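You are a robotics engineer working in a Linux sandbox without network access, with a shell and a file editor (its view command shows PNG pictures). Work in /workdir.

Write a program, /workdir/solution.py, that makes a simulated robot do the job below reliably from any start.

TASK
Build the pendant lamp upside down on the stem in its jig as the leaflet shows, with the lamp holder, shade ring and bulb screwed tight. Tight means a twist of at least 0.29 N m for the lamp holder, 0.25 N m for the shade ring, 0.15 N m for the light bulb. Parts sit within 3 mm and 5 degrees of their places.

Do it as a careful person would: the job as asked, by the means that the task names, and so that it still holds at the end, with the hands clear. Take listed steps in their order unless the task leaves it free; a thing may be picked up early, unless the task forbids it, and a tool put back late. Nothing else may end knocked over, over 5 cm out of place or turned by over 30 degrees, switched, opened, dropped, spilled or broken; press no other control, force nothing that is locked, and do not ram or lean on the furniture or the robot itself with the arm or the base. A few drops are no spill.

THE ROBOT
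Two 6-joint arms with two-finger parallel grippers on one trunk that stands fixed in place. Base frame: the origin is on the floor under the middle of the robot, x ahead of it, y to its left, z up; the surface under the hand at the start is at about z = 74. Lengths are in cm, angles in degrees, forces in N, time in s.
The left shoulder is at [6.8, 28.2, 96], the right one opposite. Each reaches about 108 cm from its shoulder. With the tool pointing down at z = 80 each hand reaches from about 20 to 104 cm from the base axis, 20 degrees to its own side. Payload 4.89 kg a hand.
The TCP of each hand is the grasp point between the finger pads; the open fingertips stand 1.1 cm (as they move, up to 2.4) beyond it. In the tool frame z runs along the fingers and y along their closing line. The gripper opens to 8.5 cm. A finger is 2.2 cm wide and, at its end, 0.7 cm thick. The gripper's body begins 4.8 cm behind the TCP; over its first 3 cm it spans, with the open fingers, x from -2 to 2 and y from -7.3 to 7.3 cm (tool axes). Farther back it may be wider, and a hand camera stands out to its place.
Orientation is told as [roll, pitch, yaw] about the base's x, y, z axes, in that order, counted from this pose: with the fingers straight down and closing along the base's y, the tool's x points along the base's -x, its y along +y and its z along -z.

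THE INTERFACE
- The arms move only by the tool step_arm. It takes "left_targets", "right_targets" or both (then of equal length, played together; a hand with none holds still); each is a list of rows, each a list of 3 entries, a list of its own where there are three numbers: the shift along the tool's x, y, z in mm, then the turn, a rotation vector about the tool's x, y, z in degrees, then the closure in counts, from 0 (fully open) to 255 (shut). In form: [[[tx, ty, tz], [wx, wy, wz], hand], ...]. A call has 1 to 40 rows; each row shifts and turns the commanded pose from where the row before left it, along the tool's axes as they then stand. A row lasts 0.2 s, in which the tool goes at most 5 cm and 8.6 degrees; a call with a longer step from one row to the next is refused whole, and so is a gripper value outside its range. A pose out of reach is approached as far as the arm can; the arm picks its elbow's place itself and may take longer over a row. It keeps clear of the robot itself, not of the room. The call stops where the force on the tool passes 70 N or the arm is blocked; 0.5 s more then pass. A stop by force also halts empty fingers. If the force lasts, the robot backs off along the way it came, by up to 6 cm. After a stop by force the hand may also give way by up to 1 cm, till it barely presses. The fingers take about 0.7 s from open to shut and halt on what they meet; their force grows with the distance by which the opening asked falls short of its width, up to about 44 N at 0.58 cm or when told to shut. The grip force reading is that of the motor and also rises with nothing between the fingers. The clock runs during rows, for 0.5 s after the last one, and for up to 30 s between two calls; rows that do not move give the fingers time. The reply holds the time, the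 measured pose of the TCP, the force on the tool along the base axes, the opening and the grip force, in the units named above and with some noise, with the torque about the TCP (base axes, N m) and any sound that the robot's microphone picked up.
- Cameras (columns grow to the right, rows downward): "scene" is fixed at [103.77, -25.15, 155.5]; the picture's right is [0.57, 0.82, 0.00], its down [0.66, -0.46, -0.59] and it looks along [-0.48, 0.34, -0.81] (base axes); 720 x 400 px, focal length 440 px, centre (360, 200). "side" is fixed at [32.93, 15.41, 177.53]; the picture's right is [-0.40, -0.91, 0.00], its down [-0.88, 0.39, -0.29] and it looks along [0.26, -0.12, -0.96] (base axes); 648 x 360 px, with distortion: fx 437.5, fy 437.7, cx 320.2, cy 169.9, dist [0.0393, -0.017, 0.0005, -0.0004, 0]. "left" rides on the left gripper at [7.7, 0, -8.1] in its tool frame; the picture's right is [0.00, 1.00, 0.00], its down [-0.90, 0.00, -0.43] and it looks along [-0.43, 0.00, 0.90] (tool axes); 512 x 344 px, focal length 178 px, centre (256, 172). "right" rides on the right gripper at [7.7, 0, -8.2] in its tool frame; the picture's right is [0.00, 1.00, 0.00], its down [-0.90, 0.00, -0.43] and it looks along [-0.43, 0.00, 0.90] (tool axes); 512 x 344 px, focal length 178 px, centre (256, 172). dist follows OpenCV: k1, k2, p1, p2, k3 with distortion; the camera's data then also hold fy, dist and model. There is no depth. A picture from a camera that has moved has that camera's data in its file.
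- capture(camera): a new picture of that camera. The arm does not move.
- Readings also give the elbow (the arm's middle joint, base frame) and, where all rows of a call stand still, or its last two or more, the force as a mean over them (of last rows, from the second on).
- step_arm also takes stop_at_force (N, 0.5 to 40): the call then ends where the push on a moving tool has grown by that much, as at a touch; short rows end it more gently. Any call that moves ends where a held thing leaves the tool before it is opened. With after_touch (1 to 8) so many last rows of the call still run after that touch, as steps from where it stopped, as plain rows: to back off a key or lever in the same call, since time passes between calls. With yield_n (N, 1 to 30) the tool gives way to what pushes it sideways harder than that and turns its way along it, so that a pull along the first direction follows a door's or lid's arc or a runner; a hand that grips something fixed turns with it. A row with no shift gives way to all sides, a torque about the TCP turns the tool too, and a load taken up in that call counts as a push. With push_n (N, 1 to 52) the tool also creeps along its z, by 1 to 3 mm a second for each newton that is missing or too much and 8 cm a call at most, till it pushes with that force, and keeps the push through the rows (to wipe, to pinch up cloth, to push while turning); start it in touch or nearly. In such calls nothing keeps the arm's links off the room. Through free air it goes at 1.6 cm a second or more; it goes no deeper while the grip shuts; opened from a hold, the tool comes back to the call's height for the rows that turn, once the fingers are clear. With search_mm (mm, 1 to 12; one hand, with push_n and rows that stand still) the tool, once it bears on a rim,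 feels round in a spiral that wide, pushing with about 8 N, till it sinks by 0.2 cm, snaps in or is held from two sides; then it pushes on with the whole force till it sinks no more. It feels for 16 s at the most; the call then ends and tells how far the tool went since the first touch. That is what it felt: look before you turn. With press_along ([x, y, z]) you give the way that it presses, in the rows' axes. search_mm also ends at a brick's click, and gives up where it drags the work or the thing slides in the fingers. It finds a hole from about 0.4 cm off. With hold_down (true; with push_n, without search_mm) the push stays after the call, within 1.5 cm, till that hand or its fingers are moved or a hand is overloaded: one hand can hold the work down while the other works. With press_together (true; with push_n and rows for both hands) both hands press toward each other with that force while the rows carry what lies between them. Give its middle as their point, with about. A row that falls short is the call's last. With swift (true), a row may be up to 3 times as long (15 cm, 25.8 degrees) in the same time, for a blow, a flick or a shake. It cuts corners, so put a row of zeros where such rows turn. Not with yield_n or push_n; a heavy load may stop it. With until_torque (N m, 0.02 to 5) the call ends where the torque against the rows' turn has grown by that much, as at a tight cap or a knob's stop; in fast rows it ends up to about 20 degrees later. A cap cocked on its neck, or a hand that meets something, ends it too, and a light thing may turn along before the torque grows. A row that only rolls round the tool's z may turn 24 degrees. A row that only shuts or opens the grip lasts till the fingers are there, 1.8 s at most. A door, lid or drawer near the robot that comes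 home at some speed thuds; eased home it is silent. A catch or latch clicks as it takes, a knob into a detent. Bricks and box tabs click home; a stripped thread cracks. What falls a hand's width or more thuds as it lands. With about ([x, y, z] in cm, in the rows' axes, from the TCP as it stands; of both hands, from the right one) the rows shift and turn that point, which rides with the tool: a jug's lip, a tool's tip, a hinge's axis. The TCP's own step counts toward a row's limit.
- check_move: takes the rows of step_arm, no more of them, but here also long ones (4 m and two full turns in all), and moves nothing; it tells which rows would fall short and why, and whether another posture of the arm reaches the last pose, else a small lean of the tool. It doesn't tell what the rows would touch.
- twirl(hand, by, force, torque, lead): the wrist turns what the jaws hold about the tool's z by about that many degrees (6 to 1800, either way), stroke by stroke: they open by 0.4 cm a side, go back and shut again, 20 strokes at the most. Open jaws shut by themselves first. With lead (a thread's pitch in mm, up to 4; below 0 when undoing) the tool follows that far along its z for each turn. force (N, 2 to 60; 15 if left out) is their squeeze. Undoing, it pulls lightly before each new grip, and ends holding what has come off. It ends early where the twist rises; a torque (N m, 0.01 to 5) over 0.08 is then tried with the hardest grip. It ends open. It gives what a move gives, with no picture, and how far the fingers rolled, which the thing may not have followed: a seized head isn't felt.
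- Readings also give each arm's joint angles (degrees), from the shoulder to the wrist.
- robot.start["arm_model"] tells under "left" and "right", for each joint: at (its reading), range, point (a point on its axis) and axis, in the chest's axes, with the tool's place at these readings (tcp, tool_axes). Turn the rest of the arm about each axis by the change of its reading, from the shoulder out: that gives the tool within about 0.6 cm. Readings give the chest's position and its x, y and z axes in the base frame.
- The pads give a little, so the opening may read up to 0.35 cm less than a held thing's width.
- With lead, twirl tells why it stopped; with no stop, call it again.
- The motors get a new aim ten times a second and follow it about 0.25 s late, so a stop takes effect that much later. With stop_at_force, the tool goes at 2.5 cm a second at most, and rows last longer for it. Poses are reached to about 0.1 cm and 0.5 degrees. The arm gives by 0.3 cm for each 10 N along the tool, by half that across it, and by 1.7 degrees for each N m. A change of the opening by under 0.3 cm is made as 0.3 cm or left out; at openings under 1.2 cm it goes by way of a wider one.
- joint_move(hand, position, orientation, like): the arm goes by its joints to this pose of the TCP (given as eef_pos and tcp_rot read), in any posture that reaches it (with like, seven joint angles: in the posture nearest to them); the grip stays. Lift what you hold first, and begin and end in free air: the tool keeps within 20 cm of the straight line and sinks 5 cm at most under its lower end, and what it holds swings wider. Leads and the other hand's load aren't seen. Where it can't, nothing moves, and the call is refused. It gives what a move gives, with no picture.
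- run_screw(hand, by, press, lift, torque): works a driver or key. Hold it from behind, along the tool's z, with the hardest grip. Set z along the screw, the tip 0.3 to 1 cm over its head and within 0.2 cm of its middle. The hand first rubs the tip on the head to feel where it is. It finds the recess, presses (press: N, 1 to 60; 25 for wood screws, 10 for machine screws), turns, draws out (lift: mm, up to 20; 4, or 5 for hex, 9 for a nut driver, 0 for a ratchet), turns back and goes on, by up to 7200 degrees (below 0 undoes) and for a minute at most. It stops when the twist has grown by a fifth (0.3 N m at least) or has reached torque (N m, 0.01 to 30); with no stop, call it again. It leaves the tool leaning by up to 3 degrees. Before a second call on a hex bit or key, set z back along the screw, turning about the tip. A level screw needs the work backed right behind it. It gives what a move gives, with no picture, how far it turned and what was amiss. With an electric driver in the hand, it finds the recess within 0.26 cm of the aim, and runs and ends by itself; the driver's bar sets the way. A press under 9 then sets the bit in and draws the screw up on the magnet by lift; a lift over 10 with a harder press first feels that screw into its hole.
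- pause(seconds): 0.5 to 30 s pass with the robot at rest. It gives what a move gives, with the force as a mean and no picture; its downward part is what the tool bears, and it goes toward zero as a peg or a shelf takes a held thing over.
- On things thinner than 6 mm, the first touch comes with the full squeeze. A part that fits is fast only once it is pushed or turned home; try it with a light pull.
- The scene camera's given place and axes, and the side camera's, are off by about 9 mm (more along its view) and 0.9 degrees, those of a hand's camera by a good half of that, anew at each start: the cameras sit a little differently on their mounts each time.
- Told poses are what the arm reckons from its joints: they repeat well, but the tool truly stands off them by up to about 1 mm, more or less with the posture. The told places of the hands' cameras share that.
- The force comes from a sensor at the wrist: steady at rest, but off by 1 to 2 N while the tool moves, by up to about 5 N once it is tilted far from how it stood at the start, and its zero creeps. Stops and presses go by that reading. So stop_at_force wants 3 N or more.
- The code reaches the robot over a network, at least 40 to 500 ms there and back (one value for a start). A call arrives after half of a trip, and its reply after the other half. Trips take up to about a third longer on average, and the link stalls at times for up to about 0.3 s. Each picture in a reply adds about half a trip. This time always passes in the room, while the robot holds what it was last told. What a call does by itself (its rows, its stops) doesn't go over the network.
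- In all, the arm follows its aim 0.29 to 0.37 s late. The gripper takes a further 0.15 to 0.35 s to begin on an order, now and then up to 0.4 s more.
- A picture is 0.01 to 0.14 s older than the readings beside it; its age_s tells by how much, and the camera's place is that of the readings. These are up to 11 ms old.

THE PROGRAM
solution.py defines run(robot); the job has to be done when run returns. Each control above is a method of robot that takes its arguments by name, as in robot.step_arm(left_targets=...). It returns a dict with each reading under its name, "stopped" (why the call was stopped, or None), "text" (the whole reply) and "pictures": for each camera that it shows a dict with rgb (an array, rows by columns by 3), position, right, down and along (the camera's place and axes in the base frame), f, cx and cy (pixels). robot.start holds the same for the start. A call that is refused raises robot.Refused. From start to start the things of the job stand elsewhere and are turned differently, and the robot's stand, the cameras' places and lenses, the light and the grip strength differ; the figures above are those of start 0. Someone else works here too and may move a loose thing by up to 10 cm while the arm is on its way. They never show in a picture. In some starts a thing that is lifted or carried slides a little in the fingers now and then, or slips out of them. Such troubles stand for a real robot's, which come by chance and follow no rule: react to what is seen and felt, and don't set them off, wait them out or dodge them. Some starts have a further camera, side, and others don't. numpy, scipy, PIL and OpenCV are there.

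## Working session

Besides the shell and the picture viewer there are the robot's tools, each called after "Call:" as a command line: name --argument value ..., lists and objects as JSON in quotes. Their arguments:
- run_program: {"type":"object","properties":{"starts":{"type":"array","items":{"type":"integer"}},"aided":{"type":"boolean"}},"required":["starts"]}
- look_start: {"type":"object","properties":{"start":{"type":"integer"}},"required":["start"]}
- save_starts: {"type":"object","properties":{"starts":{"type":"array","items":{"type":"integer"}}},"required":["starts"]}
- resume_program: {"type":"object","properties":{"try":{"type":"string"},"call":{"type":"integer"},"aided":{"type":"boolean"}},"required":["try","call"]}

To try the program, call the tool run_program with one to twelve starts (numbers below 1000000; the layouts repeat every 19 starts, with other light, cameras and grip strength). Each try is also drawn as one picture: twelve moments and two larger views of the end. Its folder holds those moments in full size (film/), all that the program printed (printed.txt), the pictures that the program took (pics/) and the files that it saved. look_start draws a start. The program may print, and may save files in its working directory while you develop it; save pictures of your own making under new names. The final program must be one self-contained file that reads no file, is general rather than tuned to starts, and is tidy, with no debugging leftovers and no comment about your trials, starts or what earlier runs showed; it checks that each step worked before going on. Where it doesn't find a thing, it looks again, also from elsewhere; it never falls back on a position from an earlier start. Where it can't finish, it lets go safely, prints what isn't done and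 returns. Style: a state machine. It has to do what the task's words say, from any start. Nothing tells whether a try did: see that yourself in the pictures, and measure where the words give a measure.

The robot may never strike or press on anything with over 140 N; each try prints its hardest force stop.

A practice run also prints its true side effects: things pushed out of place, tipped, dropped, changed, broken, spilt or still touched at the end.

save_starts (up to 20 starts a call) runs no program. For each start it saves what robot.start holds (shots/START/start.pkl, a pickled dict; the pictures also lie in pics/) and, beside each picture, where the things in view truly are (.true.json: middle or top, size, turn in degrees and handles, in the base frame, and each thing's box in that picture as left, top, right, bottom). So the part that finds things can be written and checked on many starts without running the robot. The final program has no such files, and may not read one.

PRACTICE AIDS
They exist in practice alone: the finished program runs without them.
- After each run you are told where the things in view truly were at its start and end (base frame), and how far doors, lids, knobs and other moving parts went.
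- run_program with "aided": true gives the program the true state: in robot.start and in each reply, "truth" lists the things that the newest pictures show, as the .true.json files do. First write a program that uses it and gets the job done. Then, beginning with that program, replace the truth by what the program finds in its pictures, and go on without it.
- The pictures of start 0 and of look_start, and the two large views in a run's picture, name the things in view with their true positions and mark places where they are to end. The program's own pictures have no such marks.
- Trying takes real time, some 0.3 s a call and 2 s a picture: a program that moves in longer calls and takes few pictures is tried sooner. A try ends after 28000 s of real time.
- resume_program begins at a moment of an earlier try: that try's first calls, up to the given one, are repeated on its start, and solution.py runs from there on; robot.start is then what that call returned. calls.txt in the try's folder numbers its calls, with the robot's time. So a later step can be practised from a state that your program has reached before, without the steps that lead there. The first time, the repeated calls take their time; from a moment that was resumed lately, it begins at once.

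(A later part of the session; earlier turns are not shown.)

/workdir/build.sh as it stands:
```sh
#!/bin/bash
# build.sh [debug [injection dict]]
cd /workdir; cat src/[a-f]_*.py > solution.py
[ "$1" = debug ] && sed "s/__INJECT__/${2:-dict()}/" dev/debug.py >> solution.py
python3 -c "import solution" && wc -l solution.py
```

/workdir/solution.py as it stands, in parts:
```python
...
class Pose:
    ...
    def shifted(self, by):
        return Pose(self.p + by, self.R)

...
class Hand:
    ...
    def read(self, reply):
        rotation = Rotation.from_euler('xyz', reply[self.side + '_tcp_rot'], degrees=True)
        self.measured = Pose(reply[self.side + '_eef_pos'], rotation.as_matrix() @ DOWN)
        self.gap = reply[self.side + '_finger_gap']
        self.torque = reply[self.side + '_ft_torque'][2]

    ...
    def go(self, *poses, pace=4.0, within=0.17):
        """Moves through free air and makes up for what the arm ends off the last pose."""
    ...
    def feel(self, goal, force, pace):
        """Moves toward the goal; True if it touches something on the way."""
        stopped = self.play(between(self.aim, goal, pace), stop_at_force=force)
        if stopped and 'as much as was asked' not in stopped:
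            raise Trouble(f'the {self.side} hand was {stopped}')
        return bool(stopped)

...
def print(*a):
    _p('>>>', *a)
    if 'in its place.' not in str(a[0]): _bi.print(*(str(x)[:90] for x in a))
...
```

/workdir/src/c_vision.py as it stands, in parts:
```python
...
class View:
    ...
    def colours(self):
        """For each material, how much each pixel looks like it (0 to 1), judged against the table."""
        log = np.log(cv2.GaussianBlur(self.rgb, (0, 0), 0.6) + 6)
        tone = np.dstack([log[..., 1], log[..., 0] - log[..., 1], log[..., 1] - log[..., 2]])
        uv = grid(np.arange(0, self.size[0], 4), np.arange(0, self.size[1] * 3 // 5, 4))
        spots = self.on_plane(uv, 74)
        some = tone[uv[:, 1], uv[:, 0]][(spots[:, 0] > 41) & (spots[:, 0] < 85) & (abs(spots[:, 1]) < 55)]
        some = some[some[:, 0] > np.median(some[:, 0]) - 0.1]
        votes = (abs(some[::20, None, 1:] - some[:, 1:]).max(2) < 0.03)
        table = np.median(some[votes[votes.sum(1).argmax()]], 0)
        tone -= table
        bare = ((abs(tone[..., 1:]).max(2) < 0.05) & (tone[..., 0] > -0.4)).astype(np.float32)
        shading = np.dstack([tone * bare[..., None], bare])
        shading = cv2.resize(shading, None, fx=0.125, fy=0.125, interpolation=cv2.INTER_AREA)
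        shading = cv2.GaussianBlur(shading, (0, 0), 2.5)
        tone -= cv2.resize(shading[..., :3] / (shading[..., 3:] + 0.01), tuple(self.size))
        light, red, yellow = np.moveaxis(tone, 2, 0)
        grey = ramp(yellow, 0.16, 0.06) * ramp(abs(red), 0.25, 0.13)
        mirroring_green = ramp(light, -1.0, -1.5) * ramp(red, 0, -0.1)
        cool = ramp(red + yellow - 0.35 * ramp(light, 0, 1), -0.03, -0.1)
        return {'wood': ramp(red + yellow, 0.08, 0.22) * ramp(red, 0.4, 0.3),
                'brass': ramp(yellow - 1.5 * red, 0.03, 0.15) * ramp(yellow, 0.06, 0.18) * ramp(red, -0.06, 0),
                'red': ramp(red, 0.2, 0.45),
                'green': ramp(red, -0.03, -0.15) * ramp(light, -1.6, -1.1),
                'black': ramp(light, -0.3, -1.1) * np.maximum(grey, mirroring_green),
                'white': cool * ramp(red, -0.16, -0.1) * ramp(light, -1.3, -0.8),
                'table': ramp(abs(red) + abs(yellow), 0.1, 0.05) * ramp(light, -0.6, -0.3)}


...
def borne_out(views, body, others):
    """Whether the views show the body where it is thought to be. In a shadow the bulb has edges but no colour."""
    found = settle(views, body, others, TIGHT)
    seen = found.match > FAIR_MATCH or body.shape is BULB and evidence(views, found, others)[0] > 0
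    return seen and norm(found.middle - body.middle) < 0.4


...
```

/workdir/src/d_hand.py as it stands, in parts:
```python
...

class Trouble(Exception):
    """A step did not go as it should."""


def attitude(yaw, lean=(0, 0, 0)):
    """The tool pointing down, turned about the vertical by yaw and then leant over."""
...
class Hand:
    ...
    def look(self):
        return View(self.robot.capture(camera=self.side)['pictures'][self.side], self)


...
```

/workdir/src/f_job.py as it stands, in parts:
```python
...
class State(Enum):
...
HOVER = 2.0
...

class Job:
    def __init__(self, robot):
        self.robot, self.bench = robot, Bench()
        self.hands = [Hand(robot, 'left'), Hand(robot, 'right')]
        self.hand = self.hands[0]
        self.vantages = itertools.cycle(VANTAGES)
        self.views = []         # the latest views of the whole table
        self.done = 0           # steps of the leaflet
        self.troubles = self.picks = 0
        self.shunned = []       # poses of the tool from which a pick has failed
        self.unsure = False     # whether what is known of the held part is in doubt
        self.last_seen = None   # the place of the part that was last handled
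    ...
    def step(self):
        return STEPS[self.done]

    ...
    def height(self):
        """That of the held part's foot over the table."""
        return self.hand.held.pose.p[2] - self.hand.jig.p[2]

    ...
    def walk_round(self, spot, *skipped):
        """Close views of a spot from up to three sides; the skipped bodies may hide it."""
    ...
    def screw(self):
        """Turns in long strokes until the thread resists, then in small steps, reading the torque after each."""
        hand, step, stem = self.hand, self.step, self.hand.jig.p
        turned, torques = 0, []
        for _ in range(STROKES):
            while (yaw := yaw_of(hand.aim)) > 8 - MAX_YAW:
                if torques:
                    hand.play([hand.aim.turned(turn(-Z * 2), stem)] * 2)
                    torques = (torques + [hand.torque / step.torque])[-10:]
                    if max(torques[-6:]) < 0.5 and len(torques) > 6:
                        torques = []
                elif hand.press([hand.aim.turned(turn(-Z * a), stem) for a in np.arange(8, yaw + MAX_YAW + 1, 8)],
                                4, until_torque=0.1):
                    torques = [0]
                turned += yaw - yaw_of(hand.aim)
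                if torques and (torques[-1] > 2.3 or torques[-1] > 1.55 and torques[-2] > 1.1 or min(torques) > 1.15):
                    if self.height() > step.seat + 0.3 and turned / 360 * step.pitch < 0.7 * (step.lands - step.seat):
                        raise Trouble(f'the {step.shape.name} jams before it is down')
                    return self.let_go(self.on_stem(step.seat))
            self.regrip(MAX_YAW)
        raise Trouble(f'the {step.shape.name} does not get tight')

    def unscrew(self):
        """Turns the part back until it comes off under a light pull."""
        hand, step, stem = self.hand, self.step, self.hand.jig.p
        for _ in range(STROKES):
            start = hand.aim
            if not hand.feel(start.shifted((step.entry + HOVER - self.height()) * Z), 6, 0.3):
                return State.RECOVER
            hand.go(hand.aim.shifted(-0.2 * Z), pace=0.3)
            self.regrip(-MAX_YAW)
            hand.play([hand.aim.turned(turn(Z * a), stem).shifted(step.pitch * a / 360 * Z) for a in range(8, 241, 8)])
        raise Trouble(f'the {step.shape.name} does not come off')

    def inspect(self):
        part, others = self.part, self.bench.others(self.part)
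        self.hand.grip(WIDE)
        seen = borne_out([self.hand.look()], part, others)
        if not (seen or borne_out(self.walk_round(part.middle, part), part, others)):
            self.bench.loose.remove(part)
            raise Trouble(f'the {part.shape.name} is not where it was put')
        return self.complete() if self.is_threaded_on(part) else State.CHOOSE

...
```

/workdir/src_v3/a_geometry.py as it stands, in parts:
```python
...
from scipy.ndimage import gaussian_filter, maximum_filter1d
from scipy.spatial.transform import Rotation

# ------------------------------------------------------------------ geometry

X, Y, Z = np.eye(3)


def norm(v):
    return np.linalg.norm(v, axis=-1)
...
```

```bash
cd /workdir && grep -nE "^==|>>>|ERRAND|INJECT|TRACKED|NEAR" runs/028_start3/log.txt | cut -c1-200 | sed -n 14,200p; awk '/== unscrew/{p=1} /== put_down|== stand/{p=0} p' runs/028_start3/log.txt | cut -c1-200 | head -60
```

```text
129:>>> The cup is in its place.
130:== choose (call 95, 166s, step 2)
131:   ERRAND left lamp holder mid [56.99  8.03 77.03] axis [-0. -0.  1.] tilt 0.0 m0.84 MOUNT yaw -0 lean 0 slant 0 width 3.8 open 6.0 cost 0.00/0.00
132:== pick (call 96, 166s, step 2)
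148:== mount (call 108, 184s, step 2)
156:== screw (call 116, 196s, step 2)
163:>>> SCREW: injected jam
164:== recover (call 122, 215s, step 2)
165:== unscrew (call 122, 215s, step 2)
177:== recover (call 133, 238s, step 2)
178:== put_down (call 133, 238s, step 2)
187:== survey (call 141, 253s, step 2)
202:== search (call 155, 275s, step 2)
216:   NEAR 0 [48.26 10.39 76.39] lamp holder mid [48.01 10.07 77.01] axis [-0. -0.  1.] tilt 0.2 m0.83  ERR [0.01 0.07 0.01] truetilt 0 cpu 5.2
217:   TRACKED lamp holder mid [48.   10.06 77.02] axis [-0. -0.  1.] tilt 0.0 m0.83  ERR [0.   0.06 0.02] truetilt 0
219:== choose (call 170, 302s, step 2)
220:   ERRAND left lamp holder mid [48.   10.06 77.02] axis [-0. -0.  1.] tilt 0.0 m0.83 MOUNT yaw -0 lean 0 slant 0 width 3.8 open 6.0 cost 0.00/0.00
221:== pick (call 171, 302s, step 2)
237:== mount (call 183, 324s, step 2)
245:== screw (call 191, 336s, step 2)
278:== inspect (call 222, 444s, step 2)
282:>>> The lamp holder is in its place.
283:== choose (call 224, 445s, step 3)
286:   ERRAND right washer mid [ 53.21 -16.68  74.23] axis [0. 0. 1.] tilt 0.0 m0.95 MOUNT yaw 40 lean 0 slant 0 width 5.5 open 7.7 cost 0.00/0.40
287:== pick (call 227, 452s, step 3)
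304:== mount (call 240, 470s, step 3)
316:== inspect (call 251, 491s, step 3)
320:>>> The washer is in its place.
321:== choose (call 253, 492s, step 4)
322:   ERRAND right bulb mid [48.1  -6.58 75.97] axis [ 0.2  -0.96  0.18] tilt 79.7 m0.74 STAND yaw -73 lean 41 slant 40 width 4.5 open 6.7 cost 0.64/2.03
323:== pick (call 254, 492s, step 4)
339:== stand (call 266, 514s, step 4)
355:== inspect (call 281, 538s, step 4)
359:== choose (call 283, 539s, step 4)
361:   ERRAND left shade mid [64.13 42.64 75.83] axis [ 0. -0.  1.] tilt 0.0 m0.77 MOUNT yaw 0 lean 18 slant 18 width 0.6 open 2.8 cost 3.24/3.37
362:== pick (call 285, 543s, step 4)
378:== mount (call 297, 559s, step 4)
391:== inspect (call 309, 586s, step 4)
395:>>> The shade is in its place.
396:== choose (call 311, 588s, step 5)
398:   ERRAND right washer mid [ 61.2  -26.77  74.23] axis [0. 0. 1.] tilt 0.0 m0.94 MOUNT yaw -40 lean 0 slant 0 width 5.5 open 7.7 cost 0.00/0.40
399:== pick (call 313, 592s, step 5)
416:== mount (call 326, 609s, step 5)
428:== inspect (call 337, 631s, step 5)
432:>>> The washer is in its place.
433:== choose (call 339, 632s, step 6)
434:   ERRAND right shade ring mid [ 49.51 -45.84  74.78] axis [-0.  0.  1.] tilt 0.0 m0.77 MOUNT yaw 0 lean 0 slant 0 width 4.8 open 7.0 cost 0.00/0.00
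435:== pick (call 340, 632s, step 6)
451:== mount (call 352, 653s, step 6)
461:== screw (call 362, 672s, step 6)
467:>>> SCREW: injected jam
468:== recover (call 367, 688s, step 6)
469:== unscrew (call 367, 688s, step 6)
491:== recover (call 388, 732s, step 6)
492:== put_down (call 388, 732s, step 6)
502:== survey (call 397, 749s, step 6)
517:== search (call 411, 770s, step 6)
528:   NEAR 1 [54.09 12.62 74.71] shade ring mid [54.06 13.06 74.75] axis [-0.    0.01  1.  ] tilt 0.8 m0.78  ERR [0.06 0.06 0.05] truetilt 0 cpu 11.7
529:   TRACKED shade ring mid [54.06 13.06 74.77] axis [-0.  0.  1.] tilt 0.0 m0.78  ERR [0.06 0.06 0.07] truetilt 0
531:== choose (call 423, 792s, step 6)
532:   ERRAND left shade ring mid [54.06 13.06 74.77] axis [-0.  0.  1.] tilt 0.0 m0.78 MOUNT yaw 0 lean 0 slant 0 width 4.8 open 7.0 cost 0.00/0.00
533:== pick (call 424, 792s, step 6)
550:== mount (call 437, 822s, step 6)
559:== screw (call 446, 838s, step 6)
605:== inspect (call 490, 962s, step 6)
609:>>> The shade ring is in its place.
610:== choose (call 492, 964s, step 7)
612:   ERRAND right bulb mid [ 62.42 -34.94  78.37] axis [0. 0. 1.] tilt 0.0 m1.00 MOUNT yaw 0 lean 0 slant 0 width 4.5 open 6.7 cost 0.00/0.00
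613:== pick (call 494, 969s, step 7)
629:== mount (call 506, 984s, step 7)
637:== screw (call 514, 998s, step 7)
643:>>> SCREW: injected jam
644:== recover (call 519, 1014s, step 7)
645:== unscrew (call 519, 1014s, step 7)
667:== recover (call 540, 1057s, step 7)
668:== stand (call 540, 1057s, step 7)
680:== survey (call 551, 1077s, step 7)
694:== search (call 564, 1094s, step 7)
706:   NEAR 2 [ 62.5  -35.01  80.44] bulb mid [ 62.43 -34.93  78.28] axis [ 0.01 -0.01  1.  ] tilt 0.8 m0.66  ERR [ 0.03  0.07 -0.02] truetilt 0 cpu 7.1
707:   TRACKED bulb mid [ 62.43 -34.93  78.28] axis [ 0.01 -0.01  1.  ] tilt 0.8 m0.66  ERR [ 0.03  0.07 -0.02] truetilt 0
709:== choose (call 577, 1118s, step 7)
710:   ERRAND right bulb mid [ 62.43 -34.93  78.28] axis [ 0.01 -0.01  1.  ] tilt 0.8 m0.66 MOUNT yaw -1 lean 1 slant 0 width 4.5 open 6.7 cost 0.00/0.01
711:== pick (call 578, 1118s, step 7)
727:== mount (call 590, 1141s, step 7)
738:== screw (call 601, 1158s, step 7)
769:== inspect (call 630, 1238s, step 7)
773:>>> The bulb is in its place.
774:== choose (call 632, 1239s, step 8)
775:== finish (call 632, 1239s, step 8)
778:>>> The lamp is built.
== unscrew (call 122, 215s, step 2)
   #123 216s l n8 {'stop_at_force': 6} [62.03, -4.97, 87.39] [0.0, 0.0, 119.9] F[-0.4, 0.1, -0.1] T[0.02, 0.03, 0.0] g3.71/31 STOP 
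   #124 217s l n2  [62.04, -4.97, 87.39] [0.0, 0.0, 119.9] F[-1.0, 1.0, 3.5] T[-0.02, 0.07, -0.02] g3.71/31  
   #125 218s l n2  [62.04, -4.97, 87.39] [0.0, 0.0, 119.9] F[-1.8, 1.4, 7.6] T[0.02, 0.11, -0.01] g3.71/30  
   #126 220s l n2  [62.04, -4.97, 87.39] [0.0, 0.0, 119.9] F[-2.7, 2.2, 11.7] T[0.03, 0.16, -0.02] g3.71/30  
   #127 221s l n1  [62.03, -4.97, 87.39] [0.0, 0.0, 119.9] F[0.1, -0.1, 0.1] T[0.0, 0.01, 0.0] g5.04/0  
   #128 223s l n2  [62.0, -4.98, 86.73] [0.0, 0.0, 119.9] F[0.0, -0.4, 0.5] T[0.05, 0.0, -0.01] g5.04/0  
   #129 224s l n2  [62.05, -4.87, 87.32] [0.0, 0.0, 119.9] F[0.3, 0.1, -0.2] T[0.01, 0.03, -0.01] g5.04/0  
   #130 227s l n12  [62.03, -4.89, 87.32] [-0.2, -0.1, -119.8] F[-0.2, -0.4, 0.1] T[0.05, -0.03, -0.02] g5.04/0  
   #131 229s l n1  [62.06, -4.91, 87.34] [-0.2, -0.1, -119.8] F[0.3, -0.2, 0.2] T[0.04, 0.03, -0.01] g3.71/31  
   #132 236s l n30  [62.06, -4.97, 87.46] [0.0, 0.0, 120.5] F[0.1, -1.2, 2.5] T[-0.02, 0.07, -0.03] g3.71/31  
   #133 238s l n8 {'stop_at_force': 6} [62.03, -4.92, 89.56] [-0.1, -0.1, 120.2] F[0.2, 0.1, -0.9] T[-0.01, 0.04, -0.01] g3.71/31  
== recover (call 133, 238s, step 2)
== unscrew (call 367, 688s, step 6)
   #368 689s r n13 {'stop_at_force': 6} [62.04, -5.0, 87.64] [0.4, -0.1, 120.3] F[-0.1, 0.1, 0.4] T[-0.01, 0.13, 0.01] g4.72/30 STOP 
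   #369 690s r n2  [62.04, -5.01, 87.63] [0.3, -0.1, 119.9] F[-0.2, -0.3, 4.8] T[-0.12, 0.35, 0.04] g4.72/30  
   #370 691s r n2  [62.04, -5.01, 87.63] [0.3, -0.1, 120.3] F[-1.9, -1.3, 8.6] T[-0.01, 0.13, -0.05] g4.72/30  
   #371 692s r n2  [62.04, -5.0, 87.63] [0.4, -0.1, 120.3] F[-3.8, -4.3, 11.5] T[-0.02, 0.14, -0.01] g4.72/30  
   #372 694s r n1  [62.03, -5.01, 87.64] [0.3, -0.1, 120.3] F[-0.1, -0.3, 0.4] T[0.06, -0.02, 0.0] g6.00/0  
   #373 695s r n2  [62.06, -4.94, 87.08] [-0.1, -0.1, 120.3] F[-0.1, 0.0, 0.5] T[0.0, -0.02, 0.02] g6.00/0  
   #374 696s r n2  [62.05, -4.92, 87.67] [-0.1, -0.1, 120.3] F[-0.1, -0.2, -0.6] T[0.02, -0.01, 0.0] g6.00/0  
   #375 700s r n13  [62.04, -4.92, 87.67] [0.1, -0.1, -120.0] F[1.0, 0.0, -0.5] T[0.0, 0.13, 0.01] g6.00/0  
   #376 702s r n1  [62.03, -4.91, 87.69] [0.0, -0.1, -120.0] F[0.7, 0.1, -0.2] T[0.01, 0.1, 0.01] g4.72/30  
   #377 709s r n30  [62.06, -5.03, 87.85] [0.3, 0.1, 120.3] F[-0.2, -3.0, -2.2] T[-0.04, 0.11, -0.04] g4.72/31  
   #378 710s r n12 {'stop_at_force': 6} [62.06, -5.03, 87.85] [0.3, 0.2, 120.4] F[0.7, -1.1, -2.0] T[0.02, 0.17, 0.0] g4.72/31 STOP 
   #379 711s r n2  [62.07, -5.03, 87.84] [0.5, 0.2, 120.5] F[-1.1, -3.5, 4.3] T[-0.18, 0.46, 0.04] g4.72/30  
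   #380 712s r n2  [62.07, -5.03, 87.83] [0.4, 0.2, 120.1] F[-2.2, -4.1, 8.0] T[-0.17, 0.41, 0.05] g4.72/30  
   #381 713s r n2  [62.06, -5.04, 87.82] [0.1, 0.2, 120.5] F[-3.3, -4.5, 10.3] T[-0.18, 0.29, -0.04] g4.72/30  
   #382 715s r n1  [62.06, -5.04, 87.82] [0.1, 0.2, 120.5] F[0.3, -0.3, -0.1] T[0.04, 0.03, 0.01] g6.11/0  
   #383 716s r n2  [61.98, -4.84, 87.25] [-0.2, -0.2, 120.5] F[0.3, -0.3, 0.2] T[0.05, 0.03, 0.02] g6.11/0  
   #384 717s r n2  [62.05, -4.96, 87.77] [-0.3, -0.2, 120.5] F[0.1, -0.4, -0.2] T[0.08, 0.0, 0.01] g6.11/0  
   #385 720s r n13  [62.05, -4.94, 87.77] [0.1, 0.3, -120.0] F[0.6, 0.0, -0.4] T[0.0, 0.08, -0.01] g6.11/0  
   #386 722s r n1  [62.02, -4.93, 87.8] [0.0, 0.4, -120.0] F[1.1, 2.8, -0.1] T[0.06, 0.04, 0.01] g4.72/30  
   #387 729s r n30  [62.02, -4.97, 88.08] [-0.3, 0.1, 119.7] F[0.4, -0.5, -0.2] T[0.08, 0.06, 0.01] g4.72/31  
   #388 732s r n11 {'stop_at_force': 6} [61.99, -4.99, 91.4] [-0.3, 0.1, 119.7] F[0.1, 0.3, -1.2] T[-0.04, 0.0, 0.01] g4.72/31  
== recover (call 388, 732s, step 6)
== unscrew (call 519, 1014s, step 7)
   #520 1015s r n11 {'stop_at_force': 6} [62.06, -5.05, 92.13] [0.0, 0.2, 119.9] F[-4.0, -3.1, -0.4] T[0.04, 0.03, 0.01] g4.45/18 STOP 
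   #521 1016s r n2  [62.06, -5.05, 92.12] [0.0, 0.2, 119.9] F[-5.0, -3.8, 3.6] T[0.05, 0.1, 0.02] g4.45/18  
   #522 1017s r n2  [62.06, -5.05, 92.12] [0.0, 0.2, 119.9] F[-5.8, -3.8, 7.7] T[-0.04, 0.12, 0.0] g4.45/18  
   #523 1018s r n2  [62.06, -5.05, 92.12] [0.0, 0.2, 120.0] F[-6.7, -4.2, 12.0] T[-0.07, 0.17, 0.03] g4.45/18  
   #524 1020s r n1  [62.05, -5.06, 92.13] [-0.1, 0.2, 120.0] F[0.3, 0.2, -0.1] T[-0.03, 0.03, 0.01] g5.79/0  
   #525 1021s r n2  [62.18, -4.92, 91.57] [-0.1, 0.2, 120.0] F[0.8, 0.1, 0.5] T[-0.02, 0.11, 0.01] g5.79/0  
   #526 1022s r n2  [62.06, -4.87, 92.11] [0.3, -0.2, 120.0] F[0.2, -0.4, 0.0] T[0.03, 0.03, 0.0] g5.79/0  
   #527 1026s r n13  [62.03, -4.91, 92.11] [-0.1, -0.2, -120.0] F[-0.2, 0.5, 0.2] T[-0.06, -0.02, -0.01] g5.79/0  
   #528 1027s r n1  [62.04, -4.91, 92.13] [-0.2, -0.1, -120.1] F[0.2, -0.2, 0.4] T[0.03, 0.02, -0.01] g4.45/18  
   #529 1034s r n30  [62.05, -5.03, 92.36] [0.0, 0.0, 120.0] F[-1.3, -3.2, -2.0] T[0.11, -0.25, -0.03] g4.45/18  
   #530 1035s r n10 {'stop_at_force': 6} [62.05, -5.03, 92.36] [0.0, 0.0, 120.1] F[-1.6, -3.9, -1.8] T[0.02, 0.05, -0.04] g4.45/19 STOP 
   #531 1036s r n2  [62.05, -5.03, 92.36] [0.0, 0.0, 120.1] F[-2.5, -4.8, 3.1] T[0.06, 0.1, -0.03] g4.45/18  
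   #532 1038s r n2  [62.05, -5.03, 92.36] [0.0, 0.0, 120.1] F[-3.6, -4.6, 7.3] T[-0.05, 0.1, -0.04] g4.45/18  
   #533 1039s r n2  [62.08, -4.99, 92.35] [0.0, 0.0, 120.1] F[-2.8, -4.4, 11.1] T[-0.03, 0.23, 0.0] g4.45/18  
   #534 1040s r n1  [62.08, -5.0, 92.36] [0.0, 0.0, 120.1] F[0.5, -0.4, 0.2] T[0.05, 0.06, 0.0] g5.79/0  
   #535 1042s r n2  [62.01, -4.89, 91.76] [0.0, 0.0, 120.1] F[0.8, 0.1, 0.2] T[-0.02, 0.11, 0.0] g5.79/0  
   #536 1043s r n2  [61.97, -4.97, 92.35] [0.1, 0.0, 120.1] F[0.4, 0.3, 0.1] T[-0.07, 0.06, 0.0] g5.79/0  
   #537 1046s r n13  [61.99, -4.96, 92.35] [-0.1, 0.1, -119.9] F[0.9, 0.8, 0.1] T[-0.13, 0.12, 0.0] g5.79/0  
   #538 1047s r n1  [61.99, -4.96, 92.37] [-0.1, 0.2, -119.9] F[0.4, 0.9, -0.2] T[-0.15, 0.04, 0.0] g4.48/18  
   #539 1054s r n30  [62.01, -4.95, 92.7] [0.3, -0.1, 120.0] F[0.2, 0.3, -0.1] T[-0.05, 0.03, -0.01] g4.48/18  
   #540 1057s r n9 {'stop_at_force': 6} [62.02, -4.95, 95.21] [0.3, -0.1, 120.0] F[0.3, -0.2, -0.5] T[0.03, 0.06, -0.01] g4.48/18  
== recover (call 540, 1057s, step 7)
```

```bash
cd /workdir && python3 - <<'E'
def rep(f,a,b):
    s=open(f).read(); assert s.count(a)==1,(f,a,s.count(a)); open(f,'w').write(s.replace(a,b))
rep('src/f_job.py',"""            start = hand.aim
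            if not hand.feel(start.shifted((step.entry + HOVER - self.height()) * Z), 6, 0.3):
                return State.RECOVER
            hand.go(hand.aim.shifted(-0.2 * Z), pace=0.3)
""","""            if not hand.feel(hand.aim.shifted((step.entry + HOVER - self.height()) * Z), 6, 0.3):
                return State.RECOVER
""")
E
./build.sh; grep -nE "truth|pickle|open\(|_INJECT" solution.py
```

```text
1507 solution.py
```

Call:
run_program --starts '[100,101,102,103,104,105,106,107,108,109,110,111]'

```text
start 100: the program ran to its end; ended at 870 s after 439 calls; force stops 0; side effects: none; picture: runs/029_start100/film.png
truly, at the start (base frame, cm): brass spacer middle [49.2, 28.7, 74.9], turned -162.0 degrees; brass cup middle [47.8, -14.5, 75.0], turned -114.0 degrees; fibre washer middle [64.4, -20.2, 74.2], turned -103.0 degrees; fibre washer middle [52.0, -37.5, 74.8], turned -85.0 degrees; glass shade middle [49.5, 7.0, 75.8], turned -49.0 degrees; lamp holder middle [71.2, 8.3, 77.0], turned 99.0 degrees; shade ring middle [44.0, -31.7, 74.7], turned -20.0 degrees; light bulb middle [72.9, -30.0, 75.9], turned 52.0 degrees; pendant leaflet middle [92.2, 7.5, 87.3], turned -75.0 degrees
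truly, at the end (base frame, cm): brass spacer middle [62.0, -5.1, 79.5], turned -164.0 degrees; brass cup middle [62.0, -5.1, 81.4], turned -113.0 degrees; fibre washer middle [62.0, -5.1, 83.3], turned -112.0 degrees; fibre washer middle [62.0, -4.9, 84.0], turned -100.0 degrees; glass shade middle [61.9, -5.0, 85.3], turned -60.0 degrees; lamp holder middle [62.0, -5.0, 83.7], turned -140.0 degrees; shade ring middle [62.0, -5.0, 84.9], turned 92.0 degrees; light bulb middle [62.0, -5.0, 88.6], turned -97.0 degrees
PICK: the spacer is no longer where it was
The spacer is in its place.
The cup is in its place.
The lamp holder is in its place.
The washer is in its place.
The shade is in its place.
The washer is in its place.
The shade ring is in its place.
The bulb is in its place.
The lamp is built.

start 101: the program ran to its end; ended at 974 s after 501 calls; force stops 0; side effects: none; picture: runs/029_start101/film.png
truly, at the start (base frame, cm): brass spacer middle [51.1, -4.9, 74.9], turned -65.0 degrees; brass cup middle [43.7, 27.3, 75.0], turned 66.0 degrees; fibre washer middle [56.4, -20.3, 74.2], turned -87.0 degrees; fibre washer middle [51.8, -27.7, 75.0], turned -88.0 degrees; glass shade middle [66.8, 33.5, 75.8], turned -70.0 degrees; lamp holder middle [47.1, 38.1, 77.0], turned 157.0 degrees; shade ring middle [73.5, 5.5, 74.7], turned -113.0 degrees; light bulb middle [58.7, 14.4, 75.9], turned -164.0 degrees
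truly, at the end (base frame, cm): brass spacer middle [62.0, 0.0, 79.5], turned -67.0 degrees; brass cup middle [62.0, 0.0, 81.4], turned 67.0 degrees; fibre washer middle [62.0, 0.0, 83.3], turned -95.0 degrees; fibre washer middle [62.0, 0.0, 84.0], turned -98.0 degrees; glass shade middle [62.0, 0.1, 85.3], turned -81.0 degrees; lamp holder middle [62.0, 0.0, 83.7], turned -81.0 degrees; shade ring middle [62.0, 0.0, 84.9], turned -57.0 degrees; light bulb middle [62.0, 0.0, 88.6], turned -57.0 degrees
The spacer is in its place.
PICK: the cup is no longer where it was
The cup is in its place.
The lamp holder is in its place.
The washer is in its place.
The shade is in its place.
The washer is in its place.
The shade ring is in its place.
The bulb is in its place.
The lamp is built.

start 102: the program ran to its end; ended at 850 s after 427 calls; force stops 0; side effects: none; picture: runs/029_start102/film.png
truly, at the start (base frame, cm): brass spacer middle [54.6, -16.9, 74.9], turned -111.0 degrees; brass cup middle [50.2, -9.0, 75.0], turned -146.0 degrees; fibre washer middle [51.4, -24.6, 75.0], turned -91.0 degrees; fibre washer middle [53.3, -38.5, 74.7], turned -66.0 degrees; glass shade middle [66.6, 16.2, 75.8], turned -144.0 degrees; lamp holder middle [53.4, 33.8, 77.0], turned 103.0 degrees; shade ring middle [62.1, -21.0, 74.7], turned 74.0 degrees; light bulb middle [75.4, -18.4, 75.9], turned -20.0 degrees
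truly, at the end (base frame, cm): brass spacer middle [62.0, -4.9, 79.5], turned -112.0 degrees; brass cup middle [62.0, -5.0, 81.4], turned -146.0 degrees; fibre washer middle [62.0, -5.0, 83.3], turned -104.0 degrees; fibre washer middle [62.0, -5.0, 84.0], turned -71.0 degrees; glass shade middle [61.9, -4.9, 85.3], turned -151.0 degrees; lamp holder middle [62.0, -5.0, 83.7], turned -135.0 degrees; shade ring middle [62.0, -5.0, 84.9], turned -175.0 degrees; light bulb middle [62.0, -5.0, 88.6], turned -12.0 degrees
PICK: the spacer is no longer where it was
The spacer is in its place.
The cup is in its place.
The lamp holder is in its place.
The washer is in its place.
The shade is in its place.
The washer is in its place.
The shade ring is in its place.
The bulb is in its place.
The lamp is built.

start 103: the program ran to its end; ended at 802 s after 394 calls; force stops 0; side effects: none; picture: runs/029_start103/film.png
truly, at the start (base frame, cm): brass spacer middle [50.5, -22.3, 74.9], turned 126.0 degrees; brass cup middle [46.4, 0.9, 75.0], turned -135.0 degrees; fibre washer middle [60.3, -37.8, 74.2], turned -72.0 degrees; fibre washer middle [51.5, -40.2, 75.0], turned -86.0 degrees; glass shade middle [64.7, 23.4, 75.8], turned 152.0 degrees; lamp holder middle [48.4, 23.5, 77.0], turned -5.0 degrees; shade ring middle [47.6, -10.1, 74.7], turned 105.0 degrees; light bulb middle [74.1, -25.9, 75.9], turned 21.0 degrees
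truly, at the end (base frame, cm): brass spacer middle [62.0, -15.0, 79.5], turned 111.0 degrees; brass cup middle [62.0, -15.0, 81.4], turned -135.0 degrees; fibre washer middle [62.0, -15.0, 83.3], turned -82.0 degrees; fibre washer middle [62.1, -14.9, 84.0], turned -98.0 degrees; glass shade middle [62.0, -15.1, 85.3], turned 143.0 degrees; lamp holder middle [62.0, -15.0, 83.7], turned 117.0 degrees; shade ring middle [62.0, -15.0, 84.9], turned -150.0 degrees; light bulb middle [62.0, -15.0, 88.6], turned 115.0 degrees
The spacer is in its place.
The cup is in its place.
The lamp holder is in its place.
The washer is in its place.
The shade is in its place.
The washer is in its place.
The shade ring is in its place.
The bulb is in its place.
The lamp is built.

start 104: the program ran to its end; ended at 936 s after 420 calls; force stops 0; side effects: none; picture: runs/029_start104/film.png
truly, at the start (base frame, cm): brass spacer middle [61.2, 24.6, 74.9], turned -145.0 degrees; brass cup middle [50.6, 14.3, 75.0], turned -5.0 degrees; fibre washer middle [49.3, -6.8, 74.2], turned -58.0 degrees; fibre washer middle [52.0, -25.9, 74.9], turned -82.0 degrees; glass shade middle [59.3, 42.7, 75.8], turned 28.0 degrees; lamp holder middle [72.9, 4.5, 77.0], turned 171.0 degrees; shade ring middle [42.9, -21.2, 74.7], turned -148.0 degrees; light bulb middle [78.2, -29.0, 75.9], turned -3.0 degrees; pendant leaflet middle [88.1, 0.0, 87.3], turned -91.0 degrees
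truly, at the end (base frame, cm): brass spacer middle [61.9, 5.0, 79.5], turned -146.0 degrees; brass cup middle [62.0, 5.0, 81.4], turned -5.0 degrees; fibre washer middle [62.1, 5.0, 83.3], turned -62.0 degrees; fibre washer middle [62.0, 5.0, 84.0], turned -85.0 degrees; glass shade middle [62.0, 4.9, 85.3], turned 22.0 degrees; lamp holder middle [62.0, 5.0, 83.7], turned -67.0 degrees; shade ring middle [62.0, 5.0, 84.9], turned -37.0 degrees; light bulb middle [62.0, 5.0, 88.6], turned -81.0 degrees
The spacer is in its place.
The cup is in its place.
The lamp holder is in its place.
The washer is in its place.
PICK: the shade is no longer where it was
The shade is in its place.
The washer is in its place.
The shade ring is in its place.
The bulb is in its place.
The lamp is built.

start 105: the program ran to its end; ended at 1004 s after 515 calls; force stops 0; side effects: none; picture: runs/029_start105/film.png
truly, at the start (base frame, cm): brass spacer middle [63.1, 17.6, 74.9], turned 171.0 degrees; brass cup middle [50.2, 1.9, 75.0], turned -83.0 degrees; fibre washer middle [45.1, -16.4, 74.2], turned -96.0 degrees; fibre washer middle [54.9, -32.0, 74.7], turned -91.0 degrees; glass shade middle [63.2, 32.9, 75.8], turned -4.0 degrees; lamp holder middle [77.3, -5.0, 77.0], turned 162.0 degrees; shade ring middle [62.2, -23.1, 74.7], turned 135.0 degrees; light bulb middle [74.8, -25.7, 75.9], turned 39.0 degrees
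truly, at the end (base frame, cm): brass spacer middle [62.0, -5.0, 79.5], turned 171.0 degrees; brass cup middle [61.9, -5.0, 81.4], turned -78.0 degrees; fibre washer middle [61.9, -4.9, 83.3], turned -107.0 degrees; fibre washer middle [62.0, -5.0, 84.0], turned -105.0 degrees; glass shade middle [61.9, -5.0, 85.3], turned -12.0 degrees; lamp holder middle [62.0, -5.0, 83.7], turned -74.0 degrees; shade ring middle [62.0, -5.0, 84.9], turned -121.0 degrees; light bulb middle [62.0, -5.0, 88.6], turned -84.0 degrees
The spacer is in its place.
PICK: the cup has slipped out of the fingers
MOUNT: the cup has slipped out of the fingers
PICK: the cup is no longer where it was
The cup is in its place.
The lamp holder is in its place.
The washer is in its place.
The shade is in its place.
The washer is in its place.
The shade ring is in its place.
The bulb is in its place.
The lamp is built.

start 106: the program ran to its end; ended at 765 s after 408 calls; force stops 0; side effects: none; picture: runs/029_start106/film.png
truly, at the start (base frame, cm): brass spacer middle [68.9, 8.5, 74.9], turned -116.0 degrees; brass cup middle [47.0, 5.7, 75.0], turned 159.0 degrees; fibre washer middle [63.6, -24.9, 74.2], turned -114.0 degrees; fibre washer middle [49.5, -34.2, 75.0], turned -92.0 degrees; glass shade middle [70.3, 22.2, 75.8], turned -112.0 degrees; lamp holder middle [48.7, 25.3, 77.0], turned 48.0 degrees; shade ring middle [73.8, -9.9, 74.7], turned -149.0 degrees; light bulb middle [42.1, -20.6, 75.9], turned 179.0 degrees
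truly, at the end (base frame, cm): brass spacer middle [62.0, -5.0, 79.5], turned -117.0 degrees; brass cup middle [62.0, -4.9, 81.4], turned 159.0 degrees; fibre washer middle [62.0, -5.1, 83.3], turned -122.0 degrees; fibre washer middle [62.0, -5.0, 84.0], turned -98.0 degrees; glass shade middle [62.1, -5.1, 85.3], turned -120.0 degrees; lamp holder middle [62.0, -5.0, 83.7], turned 168.0 degrees; shade ring middle [62.0, -5.0, 84.9], turned -43.0 degrees; light bulb middle [62.0, -5.0, 88.6], turned -87.0 degrees
The spacer is in its place.
The cup is in its place.
The lamp holder is in its place.
The washer is in its place.
The shade is in its place.
The washer is in its place.
The shade ring is in its place.
The bulb is in its place.
The lamp is built.

start 107: the program ran to its end; ended at 914 s after 428 calls; force stops 0; side effects: none; picture: runs/029_start107/film.png
truly, at the start (base frame, cm): brass spacer middle [58.1, 19.6, 74.9], turned -133.0 degrees; brass cup middle [51.6, -6.3, 75.0], turned 44.0 degrees; fibre washer middle [51.5, -19.0, 75.0], turned -90.0 degrees; fibre washer middle [52.0, -27.1, 75.0], turned -88.0 degrees; glass shade middle [61.9, 40.1, 75.8], turned -104.0 degrees; lamp holder middle [50.4, 18.0, 77.0], turned 63.0 degrees; shade ring middle [43.8, -23.7, 74.7], turned 170.0 degrees; light bulb middle [63.2, -20.7, 75.9], turned 55.0 degrees; pendant leaflet middle [92.5, 11.3, 87.3], turned -82.0 degrees
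truly, at the end (base frame, cm): brass spacer middle [61.9, 0.0, 79.5], turned -133.0 degrees; brass cup middle [62.0, 0.0, 81.4], turned 42.0 degrees; fibre washer middle [62.1, 0.1, 83.3], turned -100.0 degrees; fibre washer middle [62.0, 0.1, 84.0], turned -100.0 degrees; glass shade middle [62.1, -0.1, 85.3], turned -113.0 degrees; lamp holder middle [62.0, 0.0, 83.7], turned -175.0 degrees; shade ring middle [62.0, 0.0, 84.9], turned -85.0 degrees; light bulb middle [62.0, 0.0, 88.6], turned 149.0 degrees
The spacer is in its place.
PICK: the cup is no longer where it was
The cup is in its place.
The lamp holder is in its place.
The washer is in its place.
The shade is in its place.
The washer is in its place.
The shade ring is in its place.
The bulb is in its place.
The lamp is built.

start 108: the program ran to its end; ended at 786 s after 404 calls; force stops 0; side effects: none; picture: runs/029_start108/film.png
truly, at the start (base frame, cm): brass spacer middle [46.2, -1.4, 74.9], turned 9.0 degrees; brass cup middle [46.2, 29.9, 75.0], turned 89.0 degrees; fibre washer middle [63.1, -28.0, 74.2], turned -89.0 degrees; fibre washer middle [49.6, -41.9, 74.7], turned -84.0 degrees; glass shade middle [61.5, 11.7, 75.8], turned -140.0 degrees; lamp holder middle [65.1, 28.4, 77.0], turned -118.0 degrees; shade ring middle [74.4, -24.8, 74.7], turned -125.0 degrees; light bulb middle [76.1, -11.1, 75.9], turned 4.0 degrees
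truly, at the end (base frame, cm): brass spacer middle [62.0, -9.9, 79.5], turned 9.0 degrees; brass cup middle [62.0, -10.0, 81.4], turned 83.0 degrees; fibre washer middle [62.0, -10.1, 83.3], turned -87.0 degrees; fibre washer middle [62.0, -9.9, 84.0], turned -91.0 degrees; glass shade middle [62.1, -10.0, 85.3], turned -145.0 degrees; lamp holder middle [62.0, -10.0, 83.7], turned 4.0 degrees; shade ring middle [62.0, -10.0, 84.9], turned -16.0 degrees; light bulb middle [62.0, -10.0, 88.6], turned 134.0 degrees
The spacer is in its place.
The cup is in its place.
The lamp holder is in its place.
The washer is in its place.
The shade is in its place.
The washer is in its place.
The shade ring is in its place.
The bulb is in its place.
The lamp is built.

start 109: the program ran to its end; ended at 766 s after 394 calls; force stops 0; side effects: none; picture: runs/029_start109/film.png
truly, at the start (base frame, cm): brass spacer middle [71.1, -13.4, 74.9], turned 108.0 degrees; brass cup middle [45.4, 8.9, 75.0], turned 124.0 degrees; fibre washer middle [44.8, -20.3, 74.2], turned -90.0 degrees; fibre washer middle [46.6, -31.8, 74.2], turned -87.0 degrees; glass shade middle [57.5, 27.0, 75.8], turned -44.0 degrees; lamp holder middle [60.1, 7.3, 77.0], turned -81.0 degrees; shade ring middle [46.0, -6.8, 74.7], turned 9.0 degrees; light bulb middle [62.6, -15.1, 75.9], turned -19.0 degrees; pendant leaflet middle [90.5, -17.8, 87.3], turned -84.0 degrees
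truly, at the end (base frame, cm): brass spacer middle [62.0, -5.0, 79.5], turned 113.0 degrees; brass cup middle [62.0, -5.0, 81.4], turned 124.0 degrees; fibre washer middle [62.0, -5.0, 83.3], turned -99.0 degrees; fibre washer middle [62.0, -4.9, 84.0], turned -97.0 degrees; glass shade middle [62.0, -5.1, 85.3], turned -61.0 degrees; lamp holder middle [62.0, -5.0, 83.7], turned 42.0 degrees; shade ring middle [62.0, -5.0, 84.9], turned 115.0 degrees; light bulb middle [62.0, -5.0, 88.6], turned 137.0 degrees
The spacer is in its place.
The cup is in its place.
The lamp holder is in its place.
The washer is in its place.
The shade is in its place.
The washer is in its place.
The shade ring is in its place.
The bulb is in its place.
The lamp is built.

start 110: the program ran to its end; ended at 747 s after 395 calls; force stops 0; side effects: none; picture: runs/029_start110/film.png
truly, at the start (base frame, cm): brass spacer middle [62.7, 34.6, 74.9], turned 63.0 degrees; brass cup middle [47.8, 2.0, 75.0], turned -152.0 degrees; fibre washer middle [57.2, -20.8, 74.2], turned -107.0 degrees; fibre washer middle [51.6, -32.6, 75.0], turned -81.0 degrees; glass shade middle [68.6, 18.3, 75.8], turned -72.0 degrees; lamp holder middle [49.4, 25.0, 77.0], turned -83.0 degrees; shade ring middle [49.6, -42.1, 74.7], turned 75.0 degrees; light bulb middle [64.4, -23.0, 75.9], turned 157.0 degrees; pendant leaflet middle [92.0, -16.7, 87.3], turned -103.0 degrees
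truly, at the end (base frame, cm): brass spacer middle [61.9, -5.0, 79.5], turned 69.0 degrees; brass cup middle [62.0, -5.0, 81.4], turned -153.0 degrees; fibre washer middle [62.0, -5.0, 83.3], turned -113.0 degrees; fibre washer middle [62.0, -5.0, 84.0], turned -89.0 degrees; glass shade middle [61.9, -5.0, 85.3], turned -84.0 degrees; lamp holder middle [62.0, -5.0, 83.7], turned 38.0 degrees; shade ring middle [62.0, -5.0, 84.9], turned 153.0 degrees; light bulb middle [62.0, -5.0, 88.6], turned -22.0 degrees
The spacer is in its place.
The cup is in its place.
The lamp holder is in its place.
The washer is in its place.
The shade is in its place.
The washer is in its place.
The shade ring is in its place.
The bulb is in its place.
The lamp is built.

start 111: the program ran to its end; ended at 945 s after 437 calls; force stops 0; side effects: none; picture: runs/029_start111/film.png
truly, at the start (base frame, cm): brass spacer middle [42.6, 30.8, 74.9], turned -160.0 degrees; brass cup middle [50.8, -2.0, 75.0], turned 125.0 degrees; fibre washer middle [62.1, -22.0, 74.2], turned -97.0 degrees; fibre washer middle [54.6, -33.5, 74.7], turned -95.0 degrees; glass shade middle [58.4, 20.4, 75.8], turned -174.0 degrees; lamp holder middle [73.2, 11.7, 77.0], turned -172.0 degrees; shade ring middle [75.3, -29.4, 74.7], turned -70.0 degrees; light bulb middle [72.8, -15.5, 75.9], turned 45.0 degrees; pendant leaflet middle [90.3, -9.7, 87.3], turned -91.0 degrees; safety goggles middle [97.1, -48.9, 77.7], turned -65.0 degrees
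truly, at the end (base frame, cm): brass spacer middle [62.0, 0.1, 79.5], turned -159.0 degrees; brass cup middle [62.0, 0.0, 81.4], turned 135.0 degrees; fibre washer middle [62.0, 0.0, 83.3], turned -103.0 degrees; fibre washer middle [62.0, 0.0, 84.0], turned -105.0 degrees; glass shade middle [61.9, -0.1, 85.3], turned 173.0 degrees; lamp holder middle [62.0, 0.0, 83.7], turned -48.0 degrees; shade ring middle [62.0, 0.0, 84.9], turned 35.0 degrees; light bulb middle [62.0, 0.0, 88.6], turned -80.0 degrees
The spacer is in its place.
MOUNT: the cup has slipped out of the fingers
The cup is in its place.
The lamp holder is in its place.
The washer is in its place.
The shade is in its place.
The washer is in its place.
The shade ring is in its place.
The bulb is in its place.
The lamp is built.
```

```bash
cd /workdir; ls runs/029_start105; sed -n 175,200p runs/029_start105/calls.txt | cut -c1-260; wc runs/029_start105/calls.txt; du -sh runs; df -h /workdir | tail -1
```

```text
calls.txt
film
film.png
pics
printed.txt
solution.py
175 308.0 s step_arm
176 308.1 s capture
177 308.4 s check_move
178 313.8 s step_arm
179 314.8 s step_arm
180 314.9 s capture
181 315.2 s check_move
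182 320.6 s step_arm
183 321.6 s step_arm
184 321.8 s capture
185 327.7 s check_move
186 332.9 s step_arm
187 333.9 s step_arm
188 334.1 s capture
189 335.7 s step_arm
190 337.4 s step_arm
191 337.5 s capture
192 338.8 s step_arm
193 340.1 s step_arm
194 342.3 s step_arm
195 344.6 s step_arm
196 346.4 s step_arm
197 346.5 s capture
198 347.2 s check_move
199 351.6 s step_arm
200 351.8 s capture
  515  2060 10642 runs/029_start105/calls.txt
4.0G	runs
/dev/vda        252G  5.6G   76G   7% /
```

View /workdir/runs/029_start105/film.png

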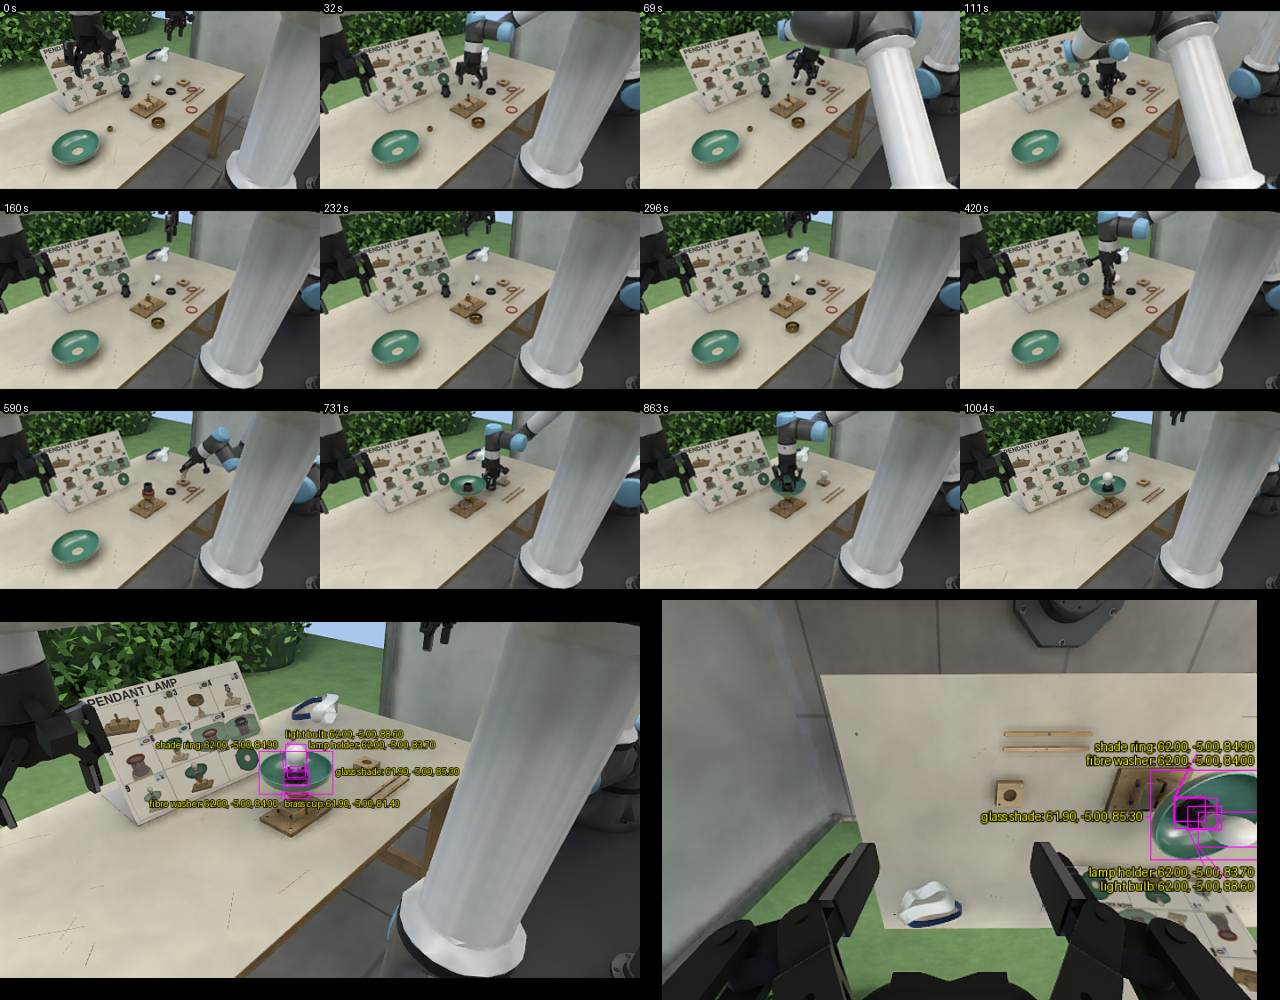

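```bash
cd /workdir && python3 - <<'E'
def rep(f,a,b):
    s=open(f).read(); assert s.count(a)==1,(f,a,s.count(a)); open(f,'w').write(s.replace(a,b))
rep('src/d_hand.py','''class Trouble(Exception):
    """A step did not go as it should."""


''','')
rep('src/a_geometry.py','''from scipy.spatial.transform import Rotation

''','''from scipy.spatial.transform import Rotation


class Trouble(Exception):
    """A step did not go as it should."""


''')
rep('src/c_vision.py','''        some = some[some[:, 0] > np.median(some[:, 0]) - 0.1]
''','''        if not len(some):
            raise Trouble(f'the table is out of sight of the {self.hand.side} camera')
        some = some[some[:, 0] > np.median(some[:, 0]) - 0.1]
''')
rep('src/f_job.py','''        seen = borne_out([self.hand.look()], part, others)
        if not (seen or borne_out(self.walk_round(part.middle, part), part, others)):
            self.bench.loose.remove(part)
            raise Trouble(f'the {part.shape.name} is not where it was put')
''','''        if not borne_out([self.hand.look()], part, others):
            views = self.walk_round(part.middle, part)
            if not (views and borne_out(views, part, others)):
                self.bench.loose.remove(part)
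                raise Trouble(f'the {part.shape.name} is not where it was put')
''')
rep('src/f_job.py','''                if torques and (torques[-1] > 2.3 or torques[-1] > 1.55 and torques[-2] > 1.1 or min(torques) > 1.15):
''','''                if torques and is_tight(torques):
''')
rep('src/f_job.py','''                        raise Trouble(f'the {step.shape.name} jams before it is down')
''','''                        raise Trouble(f'the {step.shape.name} jams before it is down')
                    print(f'The {step.shape.name} is tight at {hand.torque:.2f} N m.')
''')
rep('src/f_job.py','''

class Job:
''','''

def is_tight(torques):
    """Whether the latest torques, in multiples of the one asked for, exceed it by more than they scatter."""
    return torques[-1] > 2.3 or torques[-1] > 1.55 and torques[-2] > 1.1 or min(torques) > 1.15


class Job:
''')
E
./build.sh; sed -n 1,30p solution.py; sed -n '/def screw/,/def unscrew/p' solution.py
for d in runs/0{1[0-9],2[0-9]}_start*; do if ! grep -q "INJECT" $d/log.txt 2>/dev/null; then grep -h "slipped" $d/printed.txt 2>/dev/null; fi; done | sort | uniq -c
```

```text
1517 solution.py
"""Builds the pendant lamp upside down on the stem in its jig.

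Lengths are in cm, angles in degrees, forces in N and torques in N m.
"""
import itertools
import math
from dataclasses import dataclass
from enum import Enum, auto
from functools import lru_cache

import cv2
import numpy as np
from scipy.ndimage import gaussian_filter, maximum_filter1d
from scipy.spatial.transform import Rotation


class Trouble(Exception):
    """A step did not go as it should."""


# ------------------------------------------------------------------ geometry

X, Y, Z = np.eye(3)


def norm(v):
    return np.linalg.norm(v, axis=-1)


def unit(v):
    def screw(self):
        """Turns in long strokes until the thread resists, then in small steps, reading the torque after each."""
        hand, step, stem = self.hand, self.step, self.hand.jig.p
        turned, torques = 0, []
        for _ in range(STROKES):
            while (yaw := yaw_of(hand.aim)) > 8 - MAX_YAW:
                if torques:
                    hand.play([hand.aim.turned(turn(-Z * 2), stem)] * 2)
                    torques = (torques + [hand.torque / step.torque])[-10:]
                    if max(torques[-6:]) < 0.5 and len(torques) > 6:
                        torques = []
                elif hand.press([hand.aim.turned(turn(-Z * a), stem) for a in np.arange(8, yaw + MAX_YAW + 1, 8)],
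                                4, until_torque=0.1):
                    torques = [0]
                turned += yaw - yaw_of(hand.aim)
                if torques and is_tight(torques):
                    if self.height() > step.seat + 0.3 and turned / 360 * step.pitch < 0.7 * (step.lands - step.seat):
                        raise Trouble(f'the {step.shape.name} jams before it is down')
                    print(f'The {step.shape.name} is tight at {hand.torque:.2f} N m.')
                    return self.let_go(self.on_stem(step.seat))
            self.regrip(MAX_YAW)
        raise Trouble(f'the {step.shape.name} does not get tight')

    def unscrew(self):
      3 MOUNT: the cup has slipped out of the fingers
      2 MOUNT: the shade has slipped out of the fingers
      2 MOUNT: the washer has slipped out of the fingers
      1 PICK: the cup has slipped out of the fingers
      2 PICK: the shade has slipped out of the fingers
      1 PICK: the shade ring has slipped out of the fingers
      1 PUT_DOWN: the shade has slipped out of the fingers
      1 PUT_DOWN: the washer has slipped out of the fingers
```

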